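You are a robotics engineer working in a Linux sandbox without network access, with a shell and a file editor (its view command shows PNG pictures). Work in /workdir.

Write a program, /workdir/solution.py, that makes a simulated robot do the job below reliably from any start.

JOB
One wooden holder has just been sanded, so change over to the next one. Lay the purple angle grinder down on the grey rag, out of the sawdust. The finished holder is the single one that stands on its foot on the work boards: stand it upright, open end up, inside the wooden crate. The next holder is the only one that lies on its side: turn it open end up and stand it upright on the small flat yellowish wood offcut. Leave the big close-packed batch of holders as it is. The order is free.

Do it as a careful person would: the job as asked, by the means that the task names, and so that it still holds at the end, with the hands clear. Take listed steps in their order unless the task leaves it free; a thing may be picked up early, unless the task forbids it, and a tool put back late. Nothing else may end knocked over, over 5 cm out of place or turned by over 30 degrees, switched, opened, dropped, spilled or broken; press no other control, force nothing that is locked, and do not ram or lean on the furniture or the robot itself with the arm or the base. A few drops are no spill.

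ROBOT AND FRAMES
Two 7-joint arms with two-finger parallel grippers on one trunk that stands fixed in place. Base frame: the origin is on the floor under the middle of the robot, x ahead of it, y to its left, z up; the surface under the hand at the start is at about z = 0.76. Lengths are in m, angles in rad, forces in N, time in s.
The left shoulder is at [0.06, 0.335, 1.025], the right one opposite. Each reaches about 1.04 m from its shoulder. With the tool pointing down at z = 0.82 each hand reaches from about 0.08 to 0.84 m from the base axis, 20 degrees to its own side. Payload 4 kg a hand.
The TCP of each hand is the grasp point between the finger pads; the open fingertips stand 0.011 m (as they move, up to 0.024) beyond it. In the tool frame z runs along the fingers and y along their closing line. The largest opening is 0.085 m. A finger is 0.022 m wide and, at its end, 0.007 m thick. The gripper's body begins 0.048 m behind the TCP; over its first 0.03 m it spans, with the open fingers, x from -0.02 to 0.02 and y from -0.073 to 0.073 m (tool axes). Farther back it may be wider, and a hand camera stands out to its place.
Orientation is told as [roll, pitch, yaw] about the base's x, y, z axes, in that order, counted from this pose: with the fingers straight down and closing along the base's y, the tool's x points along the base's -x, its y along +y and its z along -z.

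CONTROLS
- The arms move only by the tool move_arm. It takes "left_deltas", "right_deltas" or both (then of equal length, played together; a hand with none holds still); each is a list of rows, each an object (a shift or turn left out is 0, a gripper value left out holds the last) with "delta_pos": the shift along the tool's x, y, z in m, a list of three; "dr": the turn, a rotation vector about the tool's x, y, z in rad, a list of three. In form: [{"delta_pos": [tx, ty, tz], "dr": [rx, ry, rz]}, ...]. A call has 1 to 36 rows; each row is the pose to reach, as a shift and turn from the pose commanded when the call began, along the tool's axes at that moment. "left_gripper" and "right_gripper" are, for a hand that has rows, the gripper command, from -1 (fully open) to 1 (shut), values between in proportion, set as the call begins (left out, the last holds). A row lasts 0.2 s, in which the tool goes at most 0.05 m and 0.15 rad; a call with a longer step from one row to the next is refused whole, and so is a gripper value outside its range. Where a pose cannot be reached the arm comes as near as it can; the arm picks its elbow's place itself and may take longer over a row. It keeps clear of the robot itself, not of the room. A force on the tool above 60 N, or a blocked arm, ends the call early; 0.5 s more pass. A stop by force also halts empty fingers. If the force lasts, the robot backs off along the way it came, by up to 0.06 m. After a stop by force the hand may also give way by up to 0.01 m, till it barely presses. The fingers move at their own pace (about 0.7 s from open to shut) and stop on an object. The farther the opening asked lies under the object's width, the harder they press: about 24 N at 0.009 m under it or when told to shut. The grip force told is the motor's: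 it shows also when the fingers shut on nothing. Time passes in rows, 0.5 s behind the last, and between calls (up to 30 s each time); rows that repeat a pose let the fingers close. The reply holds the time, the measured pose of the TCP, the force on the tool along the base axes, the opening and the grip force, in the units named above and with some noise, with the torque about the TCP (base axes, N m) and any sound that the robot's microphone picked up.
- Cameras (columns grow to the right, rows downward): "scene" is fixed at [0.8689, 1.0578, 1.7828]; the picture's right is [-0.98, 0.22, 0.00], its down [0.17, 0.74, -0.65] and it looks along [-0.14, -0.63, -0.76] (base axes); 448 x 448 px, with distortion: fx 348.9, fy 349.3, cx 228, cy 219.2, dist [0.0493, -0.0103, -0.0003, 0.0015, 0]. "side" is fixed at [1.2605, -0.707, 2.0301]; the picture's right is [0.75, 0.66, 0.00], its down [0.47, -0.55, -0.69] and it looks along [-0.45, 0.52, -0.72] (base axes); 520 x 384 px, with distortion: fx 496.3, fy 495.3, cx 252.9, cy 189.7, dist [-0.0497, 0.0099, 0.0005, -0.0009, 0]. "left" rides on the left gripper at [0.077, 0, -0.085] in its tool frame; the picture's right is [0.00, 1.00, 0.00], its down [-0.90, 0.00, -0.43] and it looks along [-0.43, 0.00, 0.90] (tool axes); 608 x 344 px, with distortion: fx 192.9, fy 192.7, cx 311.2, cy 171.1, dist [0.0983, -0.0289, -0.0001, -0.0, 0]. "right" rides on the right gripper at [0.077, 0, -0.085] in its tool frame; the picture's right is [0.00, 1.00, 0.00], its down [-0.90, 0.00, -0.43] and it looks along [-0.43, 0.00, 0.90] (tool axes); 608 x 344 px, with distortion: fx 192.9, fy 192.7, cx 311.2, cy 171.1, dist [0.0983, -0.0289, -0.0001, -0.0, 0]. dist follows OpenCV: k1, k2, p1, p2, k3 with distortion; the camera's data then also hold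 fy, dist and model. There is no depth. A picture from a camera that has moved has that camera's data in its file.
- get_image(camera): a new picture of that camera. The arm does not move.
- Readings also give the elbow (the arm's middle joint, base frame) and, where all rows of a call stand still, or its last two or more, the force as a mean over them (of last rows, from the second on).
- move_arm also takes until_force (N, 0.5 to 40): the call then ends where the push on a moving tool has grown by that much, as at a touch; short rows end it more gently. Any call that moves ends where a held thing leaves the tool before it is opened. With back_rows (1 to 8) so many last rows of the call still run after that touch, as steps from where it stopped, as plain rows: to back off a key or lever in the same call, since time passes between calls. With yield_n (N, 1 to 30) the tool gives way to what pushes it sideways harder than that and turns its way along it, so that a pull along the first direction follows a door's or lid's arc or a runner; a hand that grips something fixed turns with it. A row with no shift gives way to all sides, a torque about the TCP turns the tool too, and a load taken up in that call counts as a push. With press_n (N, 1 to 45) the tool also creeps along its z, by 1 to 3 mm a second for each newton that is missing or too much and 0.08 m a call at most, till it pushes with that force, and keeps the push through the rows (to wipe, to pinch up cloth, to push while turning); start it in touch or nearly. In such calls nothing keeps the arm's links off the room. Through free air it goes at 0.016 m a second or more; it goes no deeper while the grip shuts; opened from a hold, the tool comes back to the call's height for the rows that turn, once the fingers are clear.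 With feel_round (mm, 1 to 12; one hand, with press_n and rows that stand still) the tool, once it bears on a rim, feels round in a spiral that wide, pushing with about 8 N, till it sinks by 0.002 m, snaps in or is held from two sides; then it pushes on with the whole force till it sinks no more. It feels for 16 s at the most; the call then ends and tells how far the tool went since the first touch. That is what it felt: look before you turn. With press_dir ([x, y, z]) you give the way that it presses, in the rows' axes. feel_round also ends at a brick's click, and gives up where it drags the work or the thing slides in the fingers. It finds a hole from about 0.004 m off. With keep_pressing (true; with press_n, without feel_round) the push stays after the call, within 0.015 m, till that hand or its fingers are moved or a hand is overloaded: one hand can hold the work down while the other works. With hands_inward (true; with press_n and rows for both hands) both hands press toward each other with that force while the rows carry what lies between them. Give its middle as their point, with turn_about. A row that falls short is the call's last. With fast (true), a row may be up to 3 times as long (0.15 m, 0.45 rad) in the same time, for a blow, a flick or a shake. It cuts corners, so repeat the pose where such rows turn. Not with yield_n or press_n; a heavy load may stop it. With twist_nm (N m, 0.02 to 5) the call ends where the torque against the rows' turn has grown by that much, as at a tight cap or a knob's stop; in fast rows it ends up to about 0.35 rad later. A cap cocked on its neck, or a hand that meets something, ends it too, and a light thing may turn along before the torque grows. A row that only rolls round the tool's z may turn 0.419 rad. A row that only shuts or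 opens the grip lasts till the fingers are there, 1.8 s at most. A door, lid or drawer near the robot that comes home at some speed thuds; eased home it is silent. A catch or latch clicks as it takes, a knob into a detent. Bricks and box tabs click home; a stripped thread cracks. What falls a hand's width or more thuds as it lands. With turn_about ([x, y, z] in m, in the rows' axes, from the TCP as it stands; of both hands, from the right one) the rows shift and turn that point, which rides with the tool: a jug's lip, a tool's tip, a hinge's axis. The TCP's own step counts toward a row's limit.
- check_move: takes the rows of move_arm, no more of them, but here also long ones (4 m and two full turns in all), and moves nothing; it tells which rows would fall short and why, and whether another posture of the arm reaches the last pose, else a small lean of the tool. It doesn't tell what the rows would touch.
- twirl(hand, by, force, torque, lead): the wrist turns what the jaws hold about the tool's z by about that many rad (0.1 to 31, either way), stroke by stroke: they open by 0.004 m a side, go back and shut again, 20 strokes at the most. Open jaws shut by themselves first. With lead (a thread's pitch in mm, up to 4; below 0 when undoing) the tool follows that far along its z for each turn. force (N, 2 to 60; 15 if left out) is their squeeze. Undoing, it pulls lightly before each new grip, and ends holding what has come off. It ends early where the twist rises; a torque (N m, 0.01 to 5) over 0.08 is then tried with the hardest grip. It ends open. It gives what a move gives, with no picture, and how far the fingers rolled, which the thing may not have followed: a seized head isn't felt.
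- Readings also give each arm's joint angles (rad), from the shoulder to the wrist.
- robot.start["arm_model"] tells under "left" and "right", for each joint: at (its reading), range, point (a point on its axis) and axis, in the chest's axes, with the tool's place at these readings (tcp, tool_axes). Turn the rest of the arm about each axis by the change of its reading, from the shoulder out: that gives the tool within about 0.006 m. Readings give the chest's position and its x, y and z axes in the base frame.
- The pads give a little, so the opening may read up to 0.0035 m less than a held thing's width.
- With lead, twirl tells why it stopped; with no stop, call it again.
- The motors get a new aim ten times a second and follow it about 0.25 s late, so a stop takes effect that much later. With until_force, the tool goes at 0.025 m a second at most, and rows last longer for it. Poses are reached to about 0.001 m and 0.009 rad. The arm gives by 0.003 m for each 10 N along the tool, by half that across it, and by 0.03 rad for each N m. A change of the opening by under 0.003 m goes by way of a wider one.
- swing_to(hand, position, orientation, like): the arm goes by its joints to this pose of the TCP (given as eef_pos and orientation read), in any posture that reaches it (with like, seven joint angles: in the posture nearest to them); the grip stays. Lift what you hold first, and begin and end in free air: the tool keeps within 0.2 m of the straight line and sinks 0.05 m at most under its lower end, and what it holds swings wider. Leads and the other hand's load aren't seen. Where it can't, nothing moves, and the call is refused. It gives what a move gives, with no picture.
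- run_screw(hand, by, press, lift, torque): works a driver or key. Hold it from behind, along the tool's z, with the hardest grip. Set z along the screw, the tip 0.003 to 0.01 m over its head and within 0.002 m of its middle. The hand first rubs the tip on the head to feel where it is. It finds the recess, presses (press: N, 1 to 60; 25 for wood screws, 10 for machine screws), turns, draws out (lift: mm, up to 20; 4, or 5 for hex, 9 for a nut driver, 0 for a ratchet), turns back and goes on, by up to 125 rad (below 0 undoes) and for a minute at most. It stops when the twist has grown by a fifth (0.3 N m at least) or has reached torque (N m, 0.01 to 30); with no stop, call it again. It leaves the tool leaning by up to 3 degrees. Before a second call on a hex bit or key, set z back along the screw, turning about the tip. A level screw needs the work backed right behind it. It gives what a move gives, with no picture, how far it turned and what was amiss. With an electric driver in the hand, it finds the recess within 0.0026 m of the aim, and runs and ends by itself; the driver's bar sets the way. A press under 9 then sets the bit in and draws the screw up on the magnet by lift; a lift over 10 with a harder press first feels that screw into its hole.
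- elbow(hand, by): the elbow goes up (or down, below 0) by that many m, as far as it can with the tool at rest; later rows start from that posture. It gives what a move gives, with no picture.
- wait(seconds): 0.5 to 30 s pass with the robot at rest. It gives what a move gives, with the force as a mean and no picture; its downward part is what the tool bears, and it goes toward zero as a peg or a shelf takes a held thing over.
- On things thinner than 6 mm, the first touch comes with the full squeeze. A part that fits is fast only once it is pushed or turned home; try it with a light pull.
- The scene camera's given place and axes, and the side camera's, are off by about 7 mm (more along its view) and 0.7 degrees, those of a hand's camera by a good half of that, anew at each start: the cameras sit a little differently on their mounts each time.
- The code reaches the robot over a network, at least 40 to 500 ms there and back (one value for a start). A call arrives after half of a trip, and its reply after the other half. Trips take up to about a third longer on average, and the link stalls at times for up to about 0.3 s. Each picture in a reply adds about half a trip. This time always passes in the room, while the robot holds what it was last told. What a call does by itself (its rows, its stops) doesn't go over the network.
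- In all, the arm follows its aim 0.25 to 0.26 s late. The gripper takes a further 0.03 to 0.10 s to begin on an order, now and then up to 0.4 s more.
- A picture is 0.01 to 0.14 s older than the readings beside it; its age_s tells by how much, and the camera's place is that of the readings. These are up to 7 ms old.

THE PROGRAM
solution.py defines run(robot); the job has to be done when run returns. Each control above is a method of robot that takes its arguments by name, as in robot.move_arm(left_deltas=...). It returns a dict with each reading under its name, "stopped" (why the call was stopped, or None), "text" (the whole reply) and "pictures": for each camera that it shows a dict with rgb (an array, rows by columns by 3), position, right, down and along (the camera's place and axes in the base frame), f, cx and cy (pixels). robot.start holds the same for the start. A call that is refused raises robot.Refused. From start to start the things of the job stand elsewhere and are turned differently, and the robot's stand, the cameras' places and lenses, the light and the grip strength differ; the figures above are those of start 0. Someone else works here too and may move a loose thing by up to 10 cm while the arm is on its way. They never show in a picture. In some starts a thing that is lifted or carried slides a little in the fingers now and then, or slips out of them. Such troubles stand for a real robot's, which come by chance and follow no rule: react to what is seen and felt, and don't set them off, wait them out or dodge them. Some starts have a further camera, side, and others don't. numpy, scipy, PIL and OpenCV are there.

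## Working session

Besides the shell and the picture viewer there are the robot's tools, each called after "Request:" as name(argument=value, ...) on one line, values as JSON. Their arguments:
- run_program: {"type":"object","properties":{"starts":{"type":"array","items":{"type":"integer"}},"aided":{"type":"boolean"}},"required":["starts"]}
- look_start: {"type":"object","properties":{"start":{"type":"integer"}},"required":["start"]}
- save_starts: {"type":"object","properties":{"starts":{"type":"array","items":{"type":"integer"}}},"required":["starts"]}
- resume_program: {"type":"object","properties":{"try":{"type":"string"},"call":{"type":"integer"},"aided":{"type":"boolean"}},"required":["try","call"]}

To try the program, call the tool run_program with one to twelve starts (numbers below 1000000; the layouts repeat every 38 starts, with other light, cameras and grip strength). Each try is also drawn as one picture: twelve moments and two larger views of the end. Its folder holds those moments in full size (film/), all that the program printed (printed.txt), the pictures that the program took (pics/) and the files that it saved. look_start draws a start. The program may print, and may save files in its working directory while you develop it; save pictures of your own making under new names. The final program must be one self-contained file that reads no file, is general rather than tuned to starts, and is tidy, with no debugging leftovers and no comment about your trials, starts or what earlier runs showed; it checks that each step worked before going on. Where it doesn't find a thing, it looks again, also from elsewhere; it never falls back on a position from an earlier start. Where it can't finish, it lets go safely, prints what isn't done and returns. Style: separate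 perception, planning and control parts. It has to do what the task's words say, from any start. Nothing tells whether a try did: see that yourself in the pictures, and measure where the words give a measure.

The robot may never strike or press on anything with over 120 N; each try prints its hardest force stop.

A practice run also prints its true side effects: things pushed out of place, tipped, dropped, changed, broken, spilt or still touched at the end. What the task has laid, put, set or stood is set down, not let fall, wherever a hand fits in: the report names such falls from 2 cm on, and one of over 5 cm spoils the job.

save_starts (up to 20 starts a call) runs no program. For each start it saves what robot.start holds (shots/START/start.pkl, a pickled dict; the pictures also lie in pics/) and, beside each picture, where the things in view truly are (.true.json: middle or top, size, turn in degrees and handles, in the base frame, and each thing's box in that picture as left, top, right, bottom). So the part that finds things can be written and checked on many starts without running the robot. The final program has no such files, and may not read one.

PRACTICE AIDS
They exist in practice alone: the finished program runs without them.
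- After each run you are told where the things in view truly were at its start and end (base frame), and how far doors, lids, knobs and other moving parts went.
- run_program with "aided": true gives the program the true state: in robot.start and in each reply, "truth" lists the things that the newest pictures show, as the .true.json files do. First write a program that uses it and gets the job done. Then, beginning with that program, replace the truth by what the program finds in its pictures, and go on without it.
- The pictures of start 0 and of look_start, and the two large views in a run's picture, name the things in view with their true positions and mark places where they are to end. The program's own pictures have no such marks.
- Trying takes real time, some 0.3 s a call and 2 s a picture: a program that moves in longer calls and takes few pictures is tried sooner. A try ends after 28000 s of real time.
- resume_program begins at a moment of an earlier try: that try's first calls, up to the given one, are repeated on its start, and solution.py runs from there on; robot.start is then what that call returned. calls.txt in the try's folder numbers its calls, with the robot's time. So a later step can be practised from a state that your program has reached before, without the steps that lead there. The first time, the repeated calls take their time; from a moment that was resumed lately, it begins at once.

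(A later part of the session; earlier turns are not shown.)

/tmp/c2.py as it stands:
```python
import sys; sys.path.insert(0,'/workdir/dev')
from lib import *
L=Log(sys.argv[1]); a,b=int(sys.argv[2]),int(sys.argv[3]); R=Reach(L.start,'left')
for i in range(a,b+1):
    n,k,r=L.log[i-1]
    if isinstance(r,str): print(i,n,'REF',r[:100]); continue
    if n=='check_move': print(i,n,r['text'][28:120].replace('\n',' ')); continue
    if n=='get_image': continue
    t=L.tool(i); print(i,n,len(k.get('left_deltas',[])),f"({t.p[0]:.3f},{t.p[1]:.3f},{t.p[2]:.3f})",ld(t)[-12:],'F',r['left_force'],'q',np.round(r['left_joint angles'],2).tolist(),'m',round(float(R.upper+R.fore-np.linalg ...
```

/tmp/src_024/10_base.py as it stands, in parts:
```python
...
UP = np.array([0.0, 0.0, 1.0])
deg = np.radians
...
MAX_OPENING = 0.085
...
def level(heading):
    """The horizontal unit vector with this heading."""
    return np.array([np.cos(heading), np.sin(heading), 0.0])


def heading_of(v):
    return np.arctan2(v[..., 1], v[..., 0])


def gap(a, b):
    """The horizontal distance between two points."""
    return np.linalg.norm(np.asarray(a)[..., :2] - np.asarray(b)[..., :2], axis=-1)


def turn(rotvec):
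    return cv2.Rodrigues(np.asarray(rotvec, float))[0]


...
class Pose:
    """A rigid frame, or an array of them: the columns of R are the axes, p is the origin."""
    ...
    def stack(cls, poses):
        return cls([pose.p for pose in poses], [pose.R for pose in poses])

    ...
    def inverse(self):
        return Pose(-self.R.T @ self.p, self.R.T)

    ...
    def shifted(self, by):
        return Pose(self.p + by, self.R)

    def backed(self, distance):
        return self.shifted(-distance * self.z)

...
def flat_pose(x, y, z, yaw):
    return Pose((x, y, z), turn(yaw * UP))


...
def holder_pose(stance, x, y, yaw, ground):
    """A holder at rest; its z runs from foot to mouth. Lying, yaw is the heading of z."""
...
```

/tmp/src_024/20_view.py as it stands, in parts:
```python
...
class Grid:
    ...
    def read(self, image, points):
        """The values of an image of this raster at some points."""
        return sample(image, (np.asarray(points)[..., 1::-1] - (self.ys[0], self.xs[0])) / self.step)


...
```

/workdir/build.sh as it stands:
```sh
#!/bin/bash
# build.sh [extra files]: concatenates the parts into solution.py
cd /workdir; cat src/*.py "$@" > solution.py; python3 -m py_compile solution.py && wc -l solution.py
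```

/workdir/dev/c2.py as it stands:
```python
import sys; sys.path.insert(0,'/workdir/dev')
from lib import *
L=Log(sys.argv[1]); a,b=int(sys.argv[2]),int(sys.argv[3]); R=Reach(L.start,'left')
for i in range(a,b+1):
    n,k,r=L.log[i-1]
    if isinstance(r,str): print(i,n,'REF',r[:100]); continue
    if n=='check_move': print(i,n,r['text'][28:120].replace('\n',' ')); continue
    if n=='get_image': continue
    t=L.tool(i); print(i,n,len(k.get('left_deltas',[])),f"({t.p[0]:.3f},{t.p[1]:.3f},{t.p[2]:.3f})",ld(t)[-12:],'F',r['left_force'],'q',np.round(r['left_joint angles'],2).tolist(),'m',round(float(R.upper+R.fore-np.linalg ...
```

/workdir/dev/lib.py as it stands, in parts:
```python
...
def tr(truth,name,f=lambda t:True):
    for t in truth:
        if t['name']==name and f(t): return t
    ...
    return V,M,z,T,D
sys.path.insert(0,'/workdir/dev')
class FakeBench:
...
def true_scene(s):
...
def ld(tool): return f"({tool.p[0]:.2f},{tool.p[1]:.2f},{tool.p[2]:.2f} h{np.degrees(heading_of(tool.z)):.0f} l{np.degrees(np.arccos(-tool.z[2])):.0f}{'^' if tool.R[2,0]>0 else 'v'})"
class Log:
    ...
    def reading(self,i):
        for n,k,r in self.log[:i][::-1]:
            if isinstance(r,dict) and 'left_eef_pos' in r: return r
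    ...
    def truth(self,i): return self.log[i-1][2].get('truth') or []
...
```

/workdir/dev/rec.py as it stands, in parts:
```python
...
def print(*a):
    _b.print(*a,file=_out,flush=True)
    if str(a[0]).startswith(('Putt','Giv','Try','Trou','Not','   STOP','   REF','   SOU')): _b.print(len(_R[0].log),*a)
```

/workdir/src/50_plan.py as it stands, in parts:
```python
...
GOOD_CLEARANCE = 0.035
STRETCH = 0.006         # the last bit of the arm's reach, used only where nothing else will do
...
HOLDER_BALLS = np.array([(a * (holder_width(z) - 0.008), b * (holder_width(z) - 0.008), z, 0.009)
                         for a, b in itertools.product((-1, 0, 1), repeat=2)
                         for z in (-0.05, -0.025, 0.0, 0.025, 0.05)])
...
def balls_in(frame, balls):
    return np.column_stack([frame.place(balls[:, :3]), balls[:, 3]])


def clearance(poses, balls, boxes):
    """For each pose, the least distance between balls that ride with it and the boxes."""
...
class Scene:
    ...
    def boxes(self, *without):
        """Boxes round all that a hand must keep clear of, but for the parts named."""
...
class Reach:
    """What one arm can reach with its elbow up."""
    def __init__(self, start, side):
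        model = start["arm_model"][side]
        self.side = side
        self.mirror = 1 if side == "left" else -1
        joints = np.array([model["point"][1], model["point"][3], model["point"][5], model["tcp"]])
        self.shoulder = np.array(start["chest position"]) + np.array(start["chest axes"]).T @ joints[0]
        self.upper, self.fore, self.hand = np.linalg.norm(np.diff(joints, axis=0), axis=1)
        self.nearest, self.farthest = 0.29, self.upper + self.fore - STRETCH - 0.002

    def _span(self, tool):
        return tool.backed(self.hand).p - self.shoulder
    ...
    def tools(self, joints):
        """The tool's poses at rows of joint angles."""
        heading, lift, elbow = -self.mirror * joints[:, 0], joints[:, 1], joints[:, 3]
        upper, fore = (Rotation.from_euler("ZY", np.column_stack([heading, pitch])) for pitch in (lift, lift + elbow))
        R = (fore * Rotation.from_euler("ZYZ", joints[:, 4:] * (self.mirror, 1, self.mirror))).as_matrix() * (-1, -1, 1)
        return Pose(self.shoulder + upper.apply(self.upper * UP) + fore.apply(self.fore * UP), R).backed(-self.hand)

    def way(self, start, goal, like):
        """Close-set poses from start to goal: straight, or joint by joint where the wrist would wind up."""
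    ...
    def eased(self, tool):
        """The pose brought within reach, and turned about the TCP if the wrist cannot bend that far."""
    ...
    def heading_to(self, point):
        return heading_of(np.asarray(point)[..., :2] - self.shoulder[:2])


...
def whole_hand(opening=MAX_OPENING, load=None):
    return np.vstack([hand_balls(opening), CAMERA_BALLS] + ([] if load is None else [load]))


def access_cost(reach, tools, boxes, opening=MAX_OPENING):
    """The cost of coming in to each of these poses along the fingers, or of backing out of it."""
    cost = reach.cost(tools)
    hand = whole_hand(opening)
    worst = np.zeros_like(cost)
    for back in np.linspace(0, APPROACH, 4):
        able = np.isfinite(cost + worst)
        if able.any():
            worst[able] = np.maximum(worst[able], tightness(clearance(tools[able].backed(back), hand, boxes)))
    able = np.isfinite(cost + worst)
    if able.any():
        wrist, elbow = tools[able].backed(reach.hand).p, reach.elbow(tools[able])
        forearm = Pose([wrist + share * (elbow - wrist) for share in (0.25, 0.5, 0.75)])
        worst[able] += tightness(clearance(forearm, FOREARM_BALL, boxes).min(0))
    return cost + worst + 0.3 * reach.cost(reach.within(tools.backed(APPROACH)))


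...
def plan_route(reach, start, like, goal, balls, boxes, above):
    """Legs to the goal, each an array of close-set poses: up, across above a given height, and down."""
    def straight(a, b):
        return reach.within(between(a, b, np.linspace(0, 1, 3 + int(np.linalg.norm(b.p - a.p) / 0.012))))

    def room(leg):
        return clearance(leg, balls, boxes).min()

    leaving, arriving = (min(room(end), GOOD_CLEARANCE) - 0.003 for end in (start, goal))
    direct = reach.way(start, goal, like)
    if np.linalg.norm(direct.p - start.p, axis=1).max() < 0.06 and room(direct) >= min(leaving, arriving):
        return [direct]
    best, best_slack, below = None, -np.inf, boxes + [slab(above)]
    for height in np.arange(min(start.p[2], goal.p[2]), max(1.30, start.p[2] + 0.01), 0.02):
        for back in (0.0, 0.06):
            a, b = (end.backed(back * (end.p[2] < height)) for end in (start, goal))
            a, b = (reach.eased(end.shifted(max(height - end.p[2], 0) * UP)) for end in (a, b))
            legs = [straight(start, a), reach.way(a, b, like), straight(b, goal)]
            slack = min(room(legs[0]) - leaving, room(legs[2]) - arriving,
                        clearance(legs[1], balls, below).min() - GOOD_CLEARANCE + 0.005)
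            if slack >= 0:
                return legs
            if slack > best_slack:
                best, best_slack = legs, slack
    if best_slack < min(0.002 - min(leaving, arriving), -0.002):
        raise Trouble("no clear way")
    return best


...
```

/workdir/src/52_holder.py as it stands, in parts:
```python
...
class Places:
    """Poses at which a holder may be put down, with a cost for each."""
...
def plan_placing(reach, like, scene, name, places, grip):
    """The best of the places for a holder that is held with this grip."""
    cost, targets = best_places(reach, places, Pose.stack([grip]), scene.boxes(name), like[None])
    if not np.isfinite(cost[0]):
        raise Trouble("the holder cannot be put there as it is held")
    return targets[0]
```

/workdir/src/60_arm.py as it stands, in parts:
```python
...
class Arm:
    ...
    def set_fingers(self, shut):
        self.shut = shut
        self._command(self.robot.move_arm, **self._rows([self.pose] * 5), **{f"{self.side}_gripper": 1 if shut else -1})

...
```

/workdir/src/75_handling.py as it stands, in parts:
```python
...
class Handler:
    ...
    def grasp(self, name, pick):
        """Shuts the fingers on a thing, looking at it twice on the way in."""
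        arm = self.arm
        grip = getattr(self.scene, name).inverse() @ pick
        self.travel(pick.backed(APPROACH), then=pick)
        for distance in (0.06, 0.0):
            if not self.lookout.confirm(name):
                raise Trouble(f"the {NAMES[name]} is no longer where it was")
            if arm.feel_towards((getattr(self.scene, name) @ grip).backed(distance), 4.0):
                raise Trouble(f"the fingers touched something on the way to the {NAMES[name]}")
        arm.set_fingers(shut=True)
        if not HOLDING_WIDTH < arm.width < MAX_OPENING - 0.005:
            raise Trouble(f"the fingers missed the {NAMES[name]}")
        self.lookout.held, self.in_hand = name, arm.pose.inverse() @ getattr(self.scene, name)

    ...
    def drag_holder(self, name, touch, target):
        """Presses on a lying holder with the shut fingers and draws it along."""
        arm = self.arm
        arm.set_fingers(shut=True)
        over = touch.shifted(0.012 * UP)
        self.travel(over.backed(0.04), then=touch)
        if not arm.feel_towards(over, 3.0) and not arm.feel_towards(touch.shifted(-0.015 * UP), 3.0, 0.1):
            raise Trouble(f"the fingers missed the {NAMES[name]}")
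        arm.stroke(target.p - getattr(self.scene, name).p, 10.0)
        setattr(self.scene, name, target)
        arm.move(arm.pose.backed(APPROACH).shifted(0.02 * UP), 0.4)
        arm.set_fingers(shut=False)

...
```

```bash
cd /workdir && awk '$1>=325' runs/026_start114/trace.txt | grep -v -E "track|feel_towards False|grasp" | cut -c1-150 | awk '$1>640' | head -90; python3 dev/c2.py 026_start114 272 280
```

```text
   STOP 86 move_arm stopped in row 9 (left hand): the held thing left the tool; the commanded pose is now the measured one
   SOUND 86 heard thud
Trouble with standing the finished holder in the crate: the arm was stopped: stopped in row 9 (left hand): the held thing left the tool; the commanded
   STOP 157 move_arm stopped in row 17 (left hand): the held thing left the tool; the commanded pose is now the measured one
   SOUND 157 heard thud
Trouble with standing the finished holder in the crate: the arm was stopped: stopped in row 17 (left hand): the held thing left the tool; the commande
   STOP 207 move_arm stopped in row 14 (left hand): the held thing left the tool; the commanded pose is now the measured one
   SOUND 207 heard thud
Trouble with standing the finished holder in the crate: the arm was stopped: stopped in row 14 (left hand): the held thing left the tool; the commande
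Trouble with standing the finished holder in the crate: no clear way.
Trouble with standing the finished holder in the crate: no clear way.
Trouble with standing the finished holder in the crate: no clear way.
Trouble with standing the finished holder in the crate: no clear way.
Trouble with standing the finished holder in the crate: no clear way.
Trouble with standing the finished holder in the crate: no clear way.
Trouble with standing the finished holder in the crate: no clear way.
Trouble with standing the finished holder in the crate: no clear way.
Trouble with standing the finished holder in the crate: no clear way.
 642 feel_towards True left 44mm (0.655,0.438,0.828 h-140 l13v)
 668 see finished 0.50 [0.654 0.438 0.828] err[-2, -1, 2] tilt 87/87
 668 plan_holder (0.654,0.438,0.828 h-140 l13v) skew 0 -> [0.456 0.756 0.816] rest
 684 find 0.59 d[0, 0, 0] 0deg err[-1, -1, 3] tilt 87/87
Trouble with standing the finished holder in the crate: no clear way.
 687 feel_towards True left 44mm (0.655,0.438,0.828 h-140 l13v)
 714 see finished 0.50 [0.654 0.438 0.828] err[-2, -1, 2] tilt 87/87
 752 see crate 0.48 [0.843 0.617 0.784] err[-5, -1, -10] tilt 0/None
 759 feel_towards True left 9mm (0.686,0.494,0.975 h2 l15^)
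 781 see crate 0.51 [0.877 0.634 0.784] err[-3, -2, -10] tilt 0/None
 781 plan_holder (0.624,0.846,0.829 h85 l14^) skew 6 -> [0.554 0.76  0.816] slide
Trouble with standing the next holder on the offcut: the next holder is no longer where it was.
 800 see next 0.50 [0.643 0.851 0.816] err[-3, 1, 2] tilt 87/87
 807 plan_holder (0.626,0.872,0.829 h86 l18^) skew 12 -> [0.527 0.82  0.816] slide
 824 feel_towards True left 31mm (0.510,0.841,0.849 h86 l18^)
 844 see next 0.49 [0.533 0.829 0.816] err[-1, 2, 2] tilt 87/87
 844 plan_holder (0.512,0.850,0.818 h-46 l7^) skew 0 -> [0.508 0.427 0.865] place
 863 find 0.56 d[1, -1, -4] 1deg err[-2, 2, 3] tilt 89/87
 871 find 0.45 d[2, 1, -1] 3deg err[1, 0, 2] tilt 37/38
 879 find 0.43 d[0, 1, 0] 0deg err[0, 0, 2] tilt 0/1
 881 feel_towards True left 19mm (0.504,0.418,0.897 h69 l79v)
 884 plan_grinder (0.764,-0.038,0.818 h-7 l20^) -> [ 0.556 -0.011  0.818] slide
 926 see grinder 0.62 [ 0.565 -0.012  0.818] err[-3, -2, 2] tilt 0/97
 940 find_rag [0.609 0.194] area 0.037
 940 plan_grinder (0.595,-0.014,0.818 h-4 l20^) -> [0.599 0.184 0.818] place
 956 feel_towards True left 23mm (0.620,0.204,0.829 h47 l21^)
 982 see grinder 0.59 [0.599 0.179 0.818] err[-3, -4, 2] tilt 20/97
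 992 find_rag [0.6   0.185] area 0.027
1000 plan_crate_pull [-0.16  -0.012  0.   ]
1011 feel_towards True left 13mm (0.762,0.625,0.978 h4 l25^)
1034 see crate 0.53 [0.717 0.623 0.784] err[-3, 0, -10] tilt 0/None
1034 plan_holder (0.652,0.528,0.828 h-135 l3v) skew 4 -> [0.392 0.82  0.816] rest
1050 find 0.43 d[0, 0, 0] 0deg err[0, -2, 2] tilt 87/87
   STOP 1056 move_arm stopped in row 13 (left hand): the held thing left the tool; the commanded pose is now the measured one
   SOUND 1056 heard thud
Trouble with standing the finished holder in the crate: the arm was stopped: stopped in row 13 (left hand): the held thing left the tool; the commande
1076 see finished 0.54 [0.362 0.743 0.816] err[-2, -1, 2] tilt 87/87
1076 plan_holder (0.349,0.710,0.828 h68 l32^) skew 0 -> [0.668 0.74  0.855] place
1092 find 0.58 d[0, 1, 0] 0deg err[-2, -2, 2] tilt 87/87
   STOP 1100 move_arm stopped in row 13 (left hand): the held thing left the tool; the commanded pose is now the measured one
   SOUND 1100 heard thud
Trouble with standing the finished holder in the crate: the arm was stopped: stopped in row 13 (left hand): the held thing left the tool; the commande
1125 see finished 0.45 [0.756 0.624 0.828] err[-1, 1, 2] tilt 87/87
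1125 plan_holder (0.741,0.611,0.827 h42 l23^) skew 0 -> [0.424 0.66  0.816] rest
1141 find 0.60 d[0, 0, 0] 1deg err[-2, -2, 2] tilt 88/87
   STOP 1143 move_arm stopped in row 8 (left hand): the held thing left the tool; the commanded pose is now the measured one
Trouble with standing the finished holder in the crate: the arm was stopped: stopped in row 8 (left hand): the held thing left the tool; the commanded
1161 see finished 0.58 [0.754 0.622 0.828] err[-1, 0, 2] tilt 87/87
1161 plan_holder (0.739,0.608,0.827 h44 l23^) skew 0 -> [0.424 0.66  0.816] rest
1177 find 0.58 d[0, 0, 0] 1deg err[-2, -2, 2] tilt 88/87
1188 find 0.51 d[0, 1, 0] 0deg err[1, -1, 2] tilt 87/87
1190 feel_towards True left 18mm (0.430,0.640,0.816 h105 l23^)
1193 plan_holder (0.413,0.703,0.818 h-75 l37v) skew 0 -> [0.714 0.663 0.855] place
1209 find 0.50 d[1, -3, -9] 4deg err[0, -1, 0] tilt 83/83
1219 find 0.15 d[4, 3, 1] 0deg err[-37, -31, -10] tilt 0/33
Trouble with standing the finished holder in the crate: the holder's seat in the fingers is not seen.
1229 find 0.11 d[-1, 0, 0] 0deg err[-51, -17, -12] tilt 0/32
1231 feel_towards True left 99mm (0.899,0.274,0.883 h15 l46^)
1255 see finished 0.42 [0.914 0.279 0.816] err[-3, -1, 2] tilt 87/87
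1255 plan_holder (0.879,0.265,0.827 h21 l37^) skew 0 -> [0.67  0.72  0.855] place
1270 find 0.57 d[0, 0, 0] 1deg err[-2, -1, 2] tilt 88/87
1281 find 0.41 d[2, 4, 5] 1deg err[0, 0, 2] tilt 1/2
1289 find 0.47 d[0, -1, 1] 2deg err[0, 0, 3] tilt 2/1
1291 feel_towards True left 19mm (0.673,0.708,0.889 h104 l48v)
1307 feel_towards True left 15mm (0.555,0.597,0.976 h5 l15^)
1329 see crate 0.51 [0.877 0.653 0.784] err[-3, 0, -10] tilt 0/None
272 move_arm 5 (0.656,0.439,0.828)  h-139 l13v) F [-1.2, -0.7, -0.8] q [-0.2, 1.07, 0.09, 0.82, -0.18, 1.46, -0.43] m 0.0601 t 513.5 
274 move_arm 5 (0.656,0.440,0.858)  h-139 l13v) F [0.8, 0.0, -0.5] q [-0.21, 1.04, 0.09, 0.78, -0.18, 1.53, -0.44] m 0.0542 t 515.5 
276 wait 0 (0.656,0.439,0.858)  h-139 l13v) F [-0.1, -0.5, -0.6] q [-0.21, 1.04, 0.09, 0.78, -0.18, 1.53, -0.44] m 0.0549 t 517.0 
277 wait 0 (0.656,0.439,0.858)  h-139 l13v) F [0.2, -1.1, -1.0] q [-0.21, 1.04, 0.09, 0.78, -0.18, 1.53, -0.44] m 0.055 t 518.8 
278 wait 0 (0.656,0.439,0.858)  h-139 l13v) F [-0.5, -0.4, -1.6] q [-0.21, 1.04, 0.09, 0.78, -0.18, 1.53, -0.44] m 0.0549 t 520.6 
279 move_arm 23 (0.656,0.439,0.828)  h-139 l13v) F [-0.1, -0.6, 0.1] q [-0.2, 1.07, 0.09, 0.82, -0.18, 1.46, -0.43] m 0.0603 t 523.5 stopped in row 11 (left hand): the force on the tool changed
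280 move_arm 5 (0.656,0.439,0.828)  h-139 l13v) F [0.4, -1.0, 0.1] q [-0.2, 1.07, 0.09, 0.82, -0.18, 1.46, -0.43] m 0.0603 t 525.6 
```

```bash
cd /workdir && python3 - <<'E'
def sub(p,old,new):
    s=open(p).read(); assert s.count(old)==1,(p,old,s.count(old)); open(p,'w').write(s.replace(old,new))
p='src/50_plan.py'
sub(p,'''    def room(leg):
        return clearance(leg, balls, boxes).min()

''','''    def room(leg):
        return clearance(leg, balls, boxes).min()

    def raised(end, height, back, lean):
        """Leaning the tool outwards as it rises keeps the wrist within reach."""
        if end.p[2] < height:
            end = Pose(end.backed(back).p, turn(lean * np.cross(level(reach.heading_to(end.p)), UP)) @ end.R)
        return reach.eased(end.shifted(max(height - end.p[2], 0) * UP))

''')
sub(p,'''    for height in np.arange(min(start.p[2], goal.p[2]), max(1.30, start.p[2] + 0.01), 0.02):
        for back in (0.0, 0.06):
            a, b = (end.backed(back * (end.p[2] < height)) for end in (start, goal))
            a, b = (reach.eased(end.shifted(max(height - end.p[2], 0) * UP)) for end in (a, b))
            legs = [straight(start, a), reach.way(a, b, like), straight(b, goal)]
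            slack = min(room(legs[0]) - leaving, room(legs[2]) - arriving,
                        clearance(legs[1], balls, below).min() - GOOD_CLEARANCE + 0.005)
            if slack >= 0:
                return legs
            if slack > best_slack:
                best, best_slack = legs, slack
''','''    heights = np.arange(min(start.p[2], goal.p[2]), max(1.30, start.p[2] + 0.01), 0.02)
    for leans, height, back in itertools.product(deg([(0, 0), (15, 0), (0, 15), (25, 25)]), heights, (0.0, 0.06)):
        a, b = (raised(end, height, back, lean) for end, lean in zip((start, goal), leans))
        legs = [straight(start, a), reach.way(a, b, like), straight(b, goal)]
        slack = min(room(legs[0]) - leaving, room(legs[2]) - arriving,
                    clearance(legs[1], balls, below).min() - GOOD_CLEARANCE + 0.005)
        if slack >= 0:
            return legs
        if slack > best_slack + 0.002 * leans.any():
            best, best_slack = legs, slack
''')
E
cat > /tmp/p.py <<'E'
import sys; sys.path.insert(0,'/workdir/dev')
from lib import *
L=Log('026_start114'); S,st=true_scene(0); R=Reach(L.start,'left')
c=tr(L.truth(259) or L.truth(260),'crate'); h=min([t for t in L.truth(275) if t['name'].startswith('rough')],key=lambda t:gap(t['centre'],(0.65,0.44))); print(c,h)
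S=replace(S,crate=flat_pose(*c['top'][:2],S.ground,deg(c['yaw'])))
tool=L.tool(276)
for yaw in (heading_of(tool.R[:,0]),heading_of(tool.R[:,0])+np.pi):
    H=holder_pose('lying',*h['centre'][:2],yaw,S.ground+0.012+0.03); inh=tool.inverse()@H
    tgt=holder_pose('lying',0.456,0.756,0,S.ground)
    pl=Places(Pose.stack([holder_pose('lying',0.456,0.756,a,S.ground) for a in deg(np.arange(0,360,15))]),np.zeros(24))
    S2=replace(S,finished=H); q=np.array(L.reading(276)['left_joint angles'])
    tgt=plan_placing(R,q,S2,'finished',pl,inh.inverse()); goal=tgt.shifted(0.03*UP)@inh.inverse()
    balls=whole_hand(0.066,balls_in(inh,HOLDER_BALLS)); B=S2.boxes('finished'); t0=time.time()
    legs=plan_route(R,tool,q,goal,balls,B,S.ground-0.008)
    print([ (ld(l[0]),ld(l[-1]),round(clearance(l,balls,B).min(),3)) for l in legs],round(float(clearance(tool,balls,B)),3),time.time()-t0)
E
python3 /tmp/p.py
```

```text
{'name': 'crate', 'top': [0.735, 0.524, 0.794], 'size': [0.326, 0.274], 'yaw': 86.0} {'name': 'rough wooden holder', 'centre': [0.657, 0.441, 0.856], 'size': [0.07, 0.07, 0.118], 'yaw': -49.0, 'tilt': 87, 'foot_top_z': [0.818, 0.894]}
[('(0.66,0.44,0.86 h-139 l13v)', '(0.66,0.44,1.09 h-51 l8v)', np.float64(0.004)), ('(0.66,0.44,1.09 h-51 l8v)', '(0.45,0.75,1.09 h-1 l8^)', np.float64(0.046)), ('(0.45,0.75,1.09 h-1 l8^)', '(0.46,0.75,0.85 h-106 l13v)', np.float64(0.037))] 0.006 0.6774020195007324
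[('(0.66,0.44,0.86 h-139 l13v)', '(0.66,0.44,1.09 h-51 l8v)', np.float64(0.001)), ('(0.66,0.44,1.09 h-51 l8v)', '(0.45,0.75,1.09 h-1 l8^)', np.float64(0.045)), ('(0.45,0.75,1.09 h-1 l8^)', '(0.46,0.75,0.85 h-106 l13v)', np.float64(0.037))] 0.002 0.6653788089752197
```

```bash
cd /workdir && python3 - <<'E'
def sub(p,old,new):
    s=open(p).read(); assert s.count(old)==1,(p,old,s.count(old)); open(p,'w').write(s.replace(old,new))
p='src/50_plan.py'
sub(p,'''self.upper + self.fore - STRETCH - 0.002
''','''self.upper + self.fore - STRETCH - 0.002
        self.tried = []     # tool poses at which the hand has gone for a thing
''')
sub(p,'''def access_cost(reach, tools, boxes, opening=MAX_OPENING):
    """The cost of coming in to each of these poses along the fingers, or of backing out of it."""
    cost = reach.cost(tools)
''','''def repeat_cost(reach, tools):
    """If a thing is still where the hand went for it, that move has failed, and another is worth trying."""
    return 1.5 * sum((np.linalg.norm(tools.p - tried.p, axis=-1) < 0.02)
                     & (np.sum(tools.R * tried.R, (-1, -2)) > 1 + 2 * np.cos(deg(15))) for tried in reach.tried)


def access_cost(reach, tools, boxes, opening=MAX_OPENING):
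    """The cost of coming in to each of these poses along the fingers, or of backing out of it."""
    cost = reach.cost(tools) + repeat_cost(reach, tools)
''')
p='src/75_handling.py'
sub(p,'''        grip = getattr(self.scene, name).inverse() @ pick
''','''        grip = getattr(self.scene, name).inverse() @ pick
        arm.reach.tried.append(pick)
''')
sub(p,'''        arm = self.arm
        arm.set_fingers(shut=True)
        over = touch.shifted(0.012 * UP)
''','''        arm, over = self.arm, touch.shifted(0.012 * UP)
        arm.reach.tried.append(touch)
        arm.set_fingers(shut=True)
''')
sub(p,"Presses on a lying holder with","Presses on a holder with")
E
awk '$1>=25' runs/026_start81/trace.txt | grep -v -E "track|feel_towards False|grasp|STOP|SOUND" | cut -c1-150 | head -70; echo; awk '$1>=81 && $1<=175' runs/026_start99/trace.txt | grep -v -E "track|feel_towards False|grasp|STOP|SOUND" | cut -c1-150
```

```text
  34 see crate 0.54 [0.663 0.544 0.783] err[-1, -1, -11] tilt 0/None
  34 find_rag [0.607 0.191] area 0.037
  34 see finished 0.47 [0.898 0.29  0.842] err[0, 1, 1] tilt 0/0
  34 see next 0.54 [0.636 0.821 0.815] err[0, 1, 1] tilt 87/87
  34 see offcut 0.77 [0.376 0.642 0.783] err[1, -1, -10] tilt 0/0
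  34 see grinder 0.64 [ 0.76  -0.038  0.817] err[-4, 0, 1] tilt 10/97
  34 plan_holder (0.897,0.290,0.884 h39 l40^) skew 0 -> [0.683 0.543 0.854] place
Trouble with standing the finished holder in the crate: the finished holder is no longer where it was.
  63 see finished 0.52 [0.887 0.235 0.842] err[1, -1, 1] tilt 0/0
  63 plan_holder (0.887,0.235,0.884 h38 l40^) skew 0 -> [0.683 0.543 0.854] place
  75 find 0.50 d[1, 1, -29] 0deg err[0, 0, 0] tilt 0/0
Trouble with standing the finished holder in the crate: the holder has slid to the ends of the fingers.
  77 feel_towards True left 130mm (0.886,0.235,0.913 h39 l40^)
  93 see finished 0.54 [0.888 0.236 0.842] err[0, 0, 1] tilt 0/0
  93 plan_holder (0.888,0.236,0.884 h-50 l35^) skew 0 -> [0.663 0.544 0.854] place
 112 find 0.56 d[0, 0, -1] 0deg err[0, 1, 0] tilt 0/0
Trouble with standing the finished holder in the crate: the arm was stopped: stopped in row 5 (left hand): the held thing left the tool; the commanded
 115 feel_towards True left 127mm (0.849,0.229,0.911 h-50 l35^)
 142 see finished 0.49 [0.851 0.194 0.842] err[1, 0, 1] tilt 0/0
 142 plan_holder (0.851,0.194,0.872 h-29 l25^) skew 0 -> [0.663 0.544 0.854] place
 156 find 0.65 d[0, 0, -1] 0deg err[-2, 1, 1] tilt 0/1
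Trouble with standing the finished holder in the crate: the arm was stopped: stopped in row 10 (left hand): the held thing left the tool; the commande
 187 see finished 0.50 [0.885 0.281 0.815] err[0, 1, 1] tilt 87/87
 187 plan_holder (0.870,0.256,0.822 h55 l53^) skew 4 -> [0.808 0.244 0.815] rest
 205 find 0.44 d[0, 0, 0] 0deg err[0, -1, 1] tilt 88/87
 214 find 0.46 d[0, 0, 1] 1deg err[0, -2, 2] tilt 88/87
 216 feel_towards True left 36mm (0.792,0.217,0.839 h60 l54^)
 219 plan_holder (0.798,0.225,0.825 h61 l23^) skew 0 -> [0.456 0.852 0.815] rest
 231 find 0.54 d[0, 0, 0] 0deg err[0, 0, 2] tilt 87/87
Trouble with standing the finished holder in the crate: the arm was stopped: stopped in row 8 (left hand): the held thing left the tool; the commanded
 250 see finished 0.52 [0.796 0.233 0.815] err[0, 0, 1] tilt 87/87
 250 plan_holder (0.783,0.213,0.825 h57 l23^) skew 0 -> [0.456 0.852 0.815] rest
 264 find 0.55 d[0, 0, -1] 1deg err[0, 0, 0] tilt 88/87
Trouble with standing the finished holder in the crate: the arm was stopped: stopped in row 20 (left hand): the held thing left the tool; the commande
 292 see finished 0.56 [0.564 0.569 0.827] err[0, -1, 1] tilt 87/87
 292 plan_holder (0.574,0.541,0.829 h-72 l3^) skew 0 -> [0.424 0.308 0.815] rest
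 306 find 0.61 d[0, 1, -1] 0deg err[-1, 2, 1] tilt 87/87
 315 find 0.43 d[0, -6, -10] 10deg err[0, 1, 0] tilt 77/78
 320 find 0.40 d[0, 0, 0] 0deg err[0, 1, 1] tilt 87/88
 322 feel_towards True left 18mm (0.424,0.281,0.824 h90 l6v)
 325 plan_holder (0.423,0.268,0.825 h90 l47v) skew 0 -> [0.683 0.543 0.854] place
 341 find 0.54 d[0, 1, 0] 0deg err[-1, 0, 1] tilt 87/87
 349 find 0.43 d[0, 0, 1] 0deg err[-2, 1, 0] tilt 0/0
Trouble with standing the finished holder in the crate: the arm was stopped: stopped in row 17 (left hand): the held thing left the tool; the commande
 380 see finished 0.58 [0.584 0.59  0.827] err[0, 1, 1] tilt 87/87
 380 plan_holder (0.563,0.611,0.829 h136 l3v) skew 0 -> [0.456 0.852 0.815] rest
 396 find 0.59 d[0, 0, 0] 0deg err[-2, 1, 1] tilt 87/87
 405 find 0.52 d[1, 0, 0] 1deg err[-2, 0, 1] tilt 88/88
 407 feel_towards True left 19mm (0.426,0.845,0.819 h-169 l4v)
 410 plan_holder (0.414,0.841,0.817 h15 l42v) skew 0 -> [0.683 0.543 0.854] place
 430 find 0.51 d[1, 0, 0] 0deg err[-1, 0, 2] tilt 87/87
Trouble with standing the finished holder in the crate: the arm was stopped: stopped in row 9 (left hand): the held thing left the tool; the commanded
 453 see finished 0.52 [0.463 0.857 0.815] err[0, -1, 1] tilt 87/87
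 453 plan_holder (0.422,0.846,0.817 h15 l42v) skew 0 -> [0.683 0.543 0.854] place
 473 find 0.47 d[1, 0, 0] 1deg err[-1, -2, 3] tilt 86/87
 483 find 0.43 d[7, -6, 1] 5deg err[0, 1, 1] tilt 5/6
Trouble with standing the finished holder in the crate: the arm was stopped: stopped in row 16 (left hand): the held thing left the tool; the commande
 513 see finished 0.62 [0.653 0.522 0.854] err[0, 0, 1] tilt 0/0
 513 plan_holder (0.653,0.522,0.884 h0 l0v) skew 0 -> [0.663 0.544 0.854] place
 525 find 0.63 d[0, 0, 0] 0deg err[0, 0, 1] tilt 0/0
 530 find 0.63 d[0, 0, 0] 0deg err[0, 0, 1] tilt 0/0
 532 feel_towards True left 18mm (0.664,0.545,0.884 h11 l0^)
 535 plan_holder (0.635,0.821,0.815 h106 l13^) skew 4 -> [0.456 0.852 0.815] rest
 551 find 0.48 d[0, -1, -1] 0deg err[-1, 1, 0] tilt 87/87
 559 find 0.41 d[1, -1, -1] 0deg err[0, -1, 0] tilt 87/87
 561 feel_towards True left 17mm (0.458,0.850,0.830 h148 l13^)
 564 plan_holder (0.429,0.868,0.817 h-28 l7^) skew 0 -> [0.376 0.642 0.864] place
 586 find 0.58 d[0, 0, -2] 0deg err[-3, 1, 1] tilt 87/87
 592 find 0.39 d[1, -4, -3] 1deg err[0, 1, 1] tilt 42/36
 602 find 0.39 d[-1, 0, 10] 4deg err[-2, 1, 1] tilt 4/4

 112 see finished 0.57 [0.974 0.132 0.843] err[0, 1, 2] tilt 0/0
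 112 plan_holder (0.967,0.138,0.881 h-38 l50^) skew 8 -> [0.864 0.67  0.855] place
 127 find 0.59 d[1, -1, -1] 1deg err[-1, 2, 1] tilt 1/0
 138 find 0.59 d[-1, 0, 1] 2deg err[-1, 1, -1] tilt 2/3
 149 find 0.57 d[0, 0, 0] 0deg err[-1, 0, -1] tilt 0/0
 151 feel_towards True left 16mm (0.798,0.308,0.878 h0 l54^)
```

```bash
cd /workdir && ./build.sh dev/rec.py && awk 'length>120' src/*.py; (timeout 570 python3 dev/t_plan.py 0 2 4 6 8 10 12 > /tmp/a.txt 2>&1 & timeout 570 python3 dev/t_plan.py 1 3 5 7 9 11 13 > /tmp/b.txt 2>&1; wait); cat /tmp/a.txt /tmp/b.txt | cut -c1-200 | tail -40
```

```text
2648 solution.py
0 | pull 0.00 2s | f place (1.02,0.22,0.88 h-21 l55^) s8 | n rest (0.64,0.80,0.81 h106 l23^) s4 | n place (0.49,0.86,0.82 h-45 l7^) s0 | g (0.73,-0.04,0.82 h-4 l15^)>[ 0.566 -0.012] -4 | g (0.60,-0.01
2 | pull 0.10 10s | f place (0.76,0.23,0.88 h-32 l35^) s0 | n rest (0.64,0.80,0.82 h110 l33^) s0 | n place (0.59,0.77,0.82 h-60 l7^) s0 | g (0.73,-0.04,0.82 h-4 l15^)>[ 0.566 -0.012] -4 | g (0.60,-0.0
4 | pull 0.20 7s | f place (0.86,0.19,0.88 h38 l40^) s0 | n slide (0.69,0.84,0.82 h91 l44^) s14 | n rest (0.63,0.80,0.82 h110 l33^) s0 | n place (0.65,0.63,0.82 h-75 l7^) s0 | g (0.78,0.02,0.82 h-4 l2
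6 | pull 0.00 2s | f place (0.90,0.12,0.88 h12 l40^) s0 | n rest (0.64,0.80,0.82 h110 l33^) s0 | n place (0.59,0.73,0.82 h-60 l7^) s0 | g (0.73,-0.03,0.82 h-4 l15^)>[ 0.566 -0.011] -4 | g (0.60,-0.01,
8 | pull 0.00 1s | f place (0.85,0.13,0.88 h16 l35^) s0 | n rest (0.64,0.80,0.81 h110 l23^) s0 | n place (0.49,0.86,0.82 h-45 l7^) s0 | g (0.73,-0.04,0.82 h-4 l15^)>[ 0.566 -0.012] -4 | g (0.60,-0.01,
10 | pull 0.00 3s | f place (0.90,0.18,0.88 h22 l35^) s0 | n rest (0.64,0.82,0.81 h102 l13^) s8 | n place (0.52,0.83,0.82 h-45 l7^) s0 | g (0.73,-0.04,0.82 h-4 l15^)>[ 0.566 -0.012] -4 | g (0.60,-0.01
12 | pull 0.06 4s | f place (0.84,0.15,0.88 h44 l40^) s0 | n rest (0.64,0.80,0.82 h110 l33^) s0 | n place (0.56,0.77,0.82 h-60 l7^) s0 | g (0.73,-0.03,0.82 h-4 l15^)>[ 0.566 -0.011] -4 | g (0.60,-0.01
1 | pull 0.00 1s | f place (0.97,0.19,0.88 h18 l50^) s4 | n rest (0.64,0.80,0.82 h110 l33^) s0 | n place (0.56,0.77,0.82 h-60 l7^) s0 | g (0.73,-0.04,0.82 h-4 l15^)>[ 0.566 -0.012] -4 | g (0.60,-0.01,
3 | pull 0.00 2s | f place (0.87,0.12,0.88 h-29 l30^) s0 | n rest (0.64,0.80,0.82 h106 l23^) s4 | n place (0.35,0.91,0.82 h-30 l7^) s0 | g (0.73,-0.04,0.82 h-4 l15^)>[ 0.566 -0.012] -4 | g (0.60,-0.01
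5 | pull 0.00 4s | f place (0.90,0.29,0.88 h40 l40^) s0 | n rest (0.64,0.82,0.81 h102 l13^) s8 | n place (0.42,0.88,0.82 h-30 l7^) s0 | g (0.73,-0.03,0.82 h-4 l15^)>[ 0.566 -0.011] -4 | g (0.60,-0.01,
7 | pull 0.00 1s | f place (0.93,0.14,0.88 h21 l45^) s8 | n rest (0.64,0.80,0.82 h110 l33^) s0 | n place (0.49,0.86,0.82 h-45 l7^) s0 | g (0.73,-0.04,0.82 h-4 l15^)>[ 0.566 -0.012] -4 | g (0.60,-0.01,
9 | pull 0.10 6s | f place (0.85,0.16,0.87 h-16 l25^) s0 | n rest (0.64,0.80,0.82 h110 l33^) s0 | n place (0.56,0.77,0.82 h-60 l7^) s0 | g (0.73,-0.04,0.82 h-4 l15^)>[ 0.566 -0.012] -4 | g (0.60,-0.01
11 | pull 0.00 1s | f place (0.85,0.10,0.88 h6 l35^) s0 | n rest (0.64,0.80,0.82 h110 l33^) s0 | n place (0.56,0.77,0.82 h-60 l7^) s0 | g (0.73,-0.04,0.82 h-4 l15^)>[ 0.566 -0.012] -4 | g (0.60,-0.01,
13 | pull 0.00 1s | f place (0.75,0.11,0.88 h-18 l35^) s0 | n rest (0.64,0.80,0.82 h110 l33^) s0 | n place (0.35,0.91,0.82 h-30 l7^) s0 | g (0.73,-0.04,0.82 h-4 l15^)>[ 0.546 -0.009] -4 | g (0.58,-0.0
```

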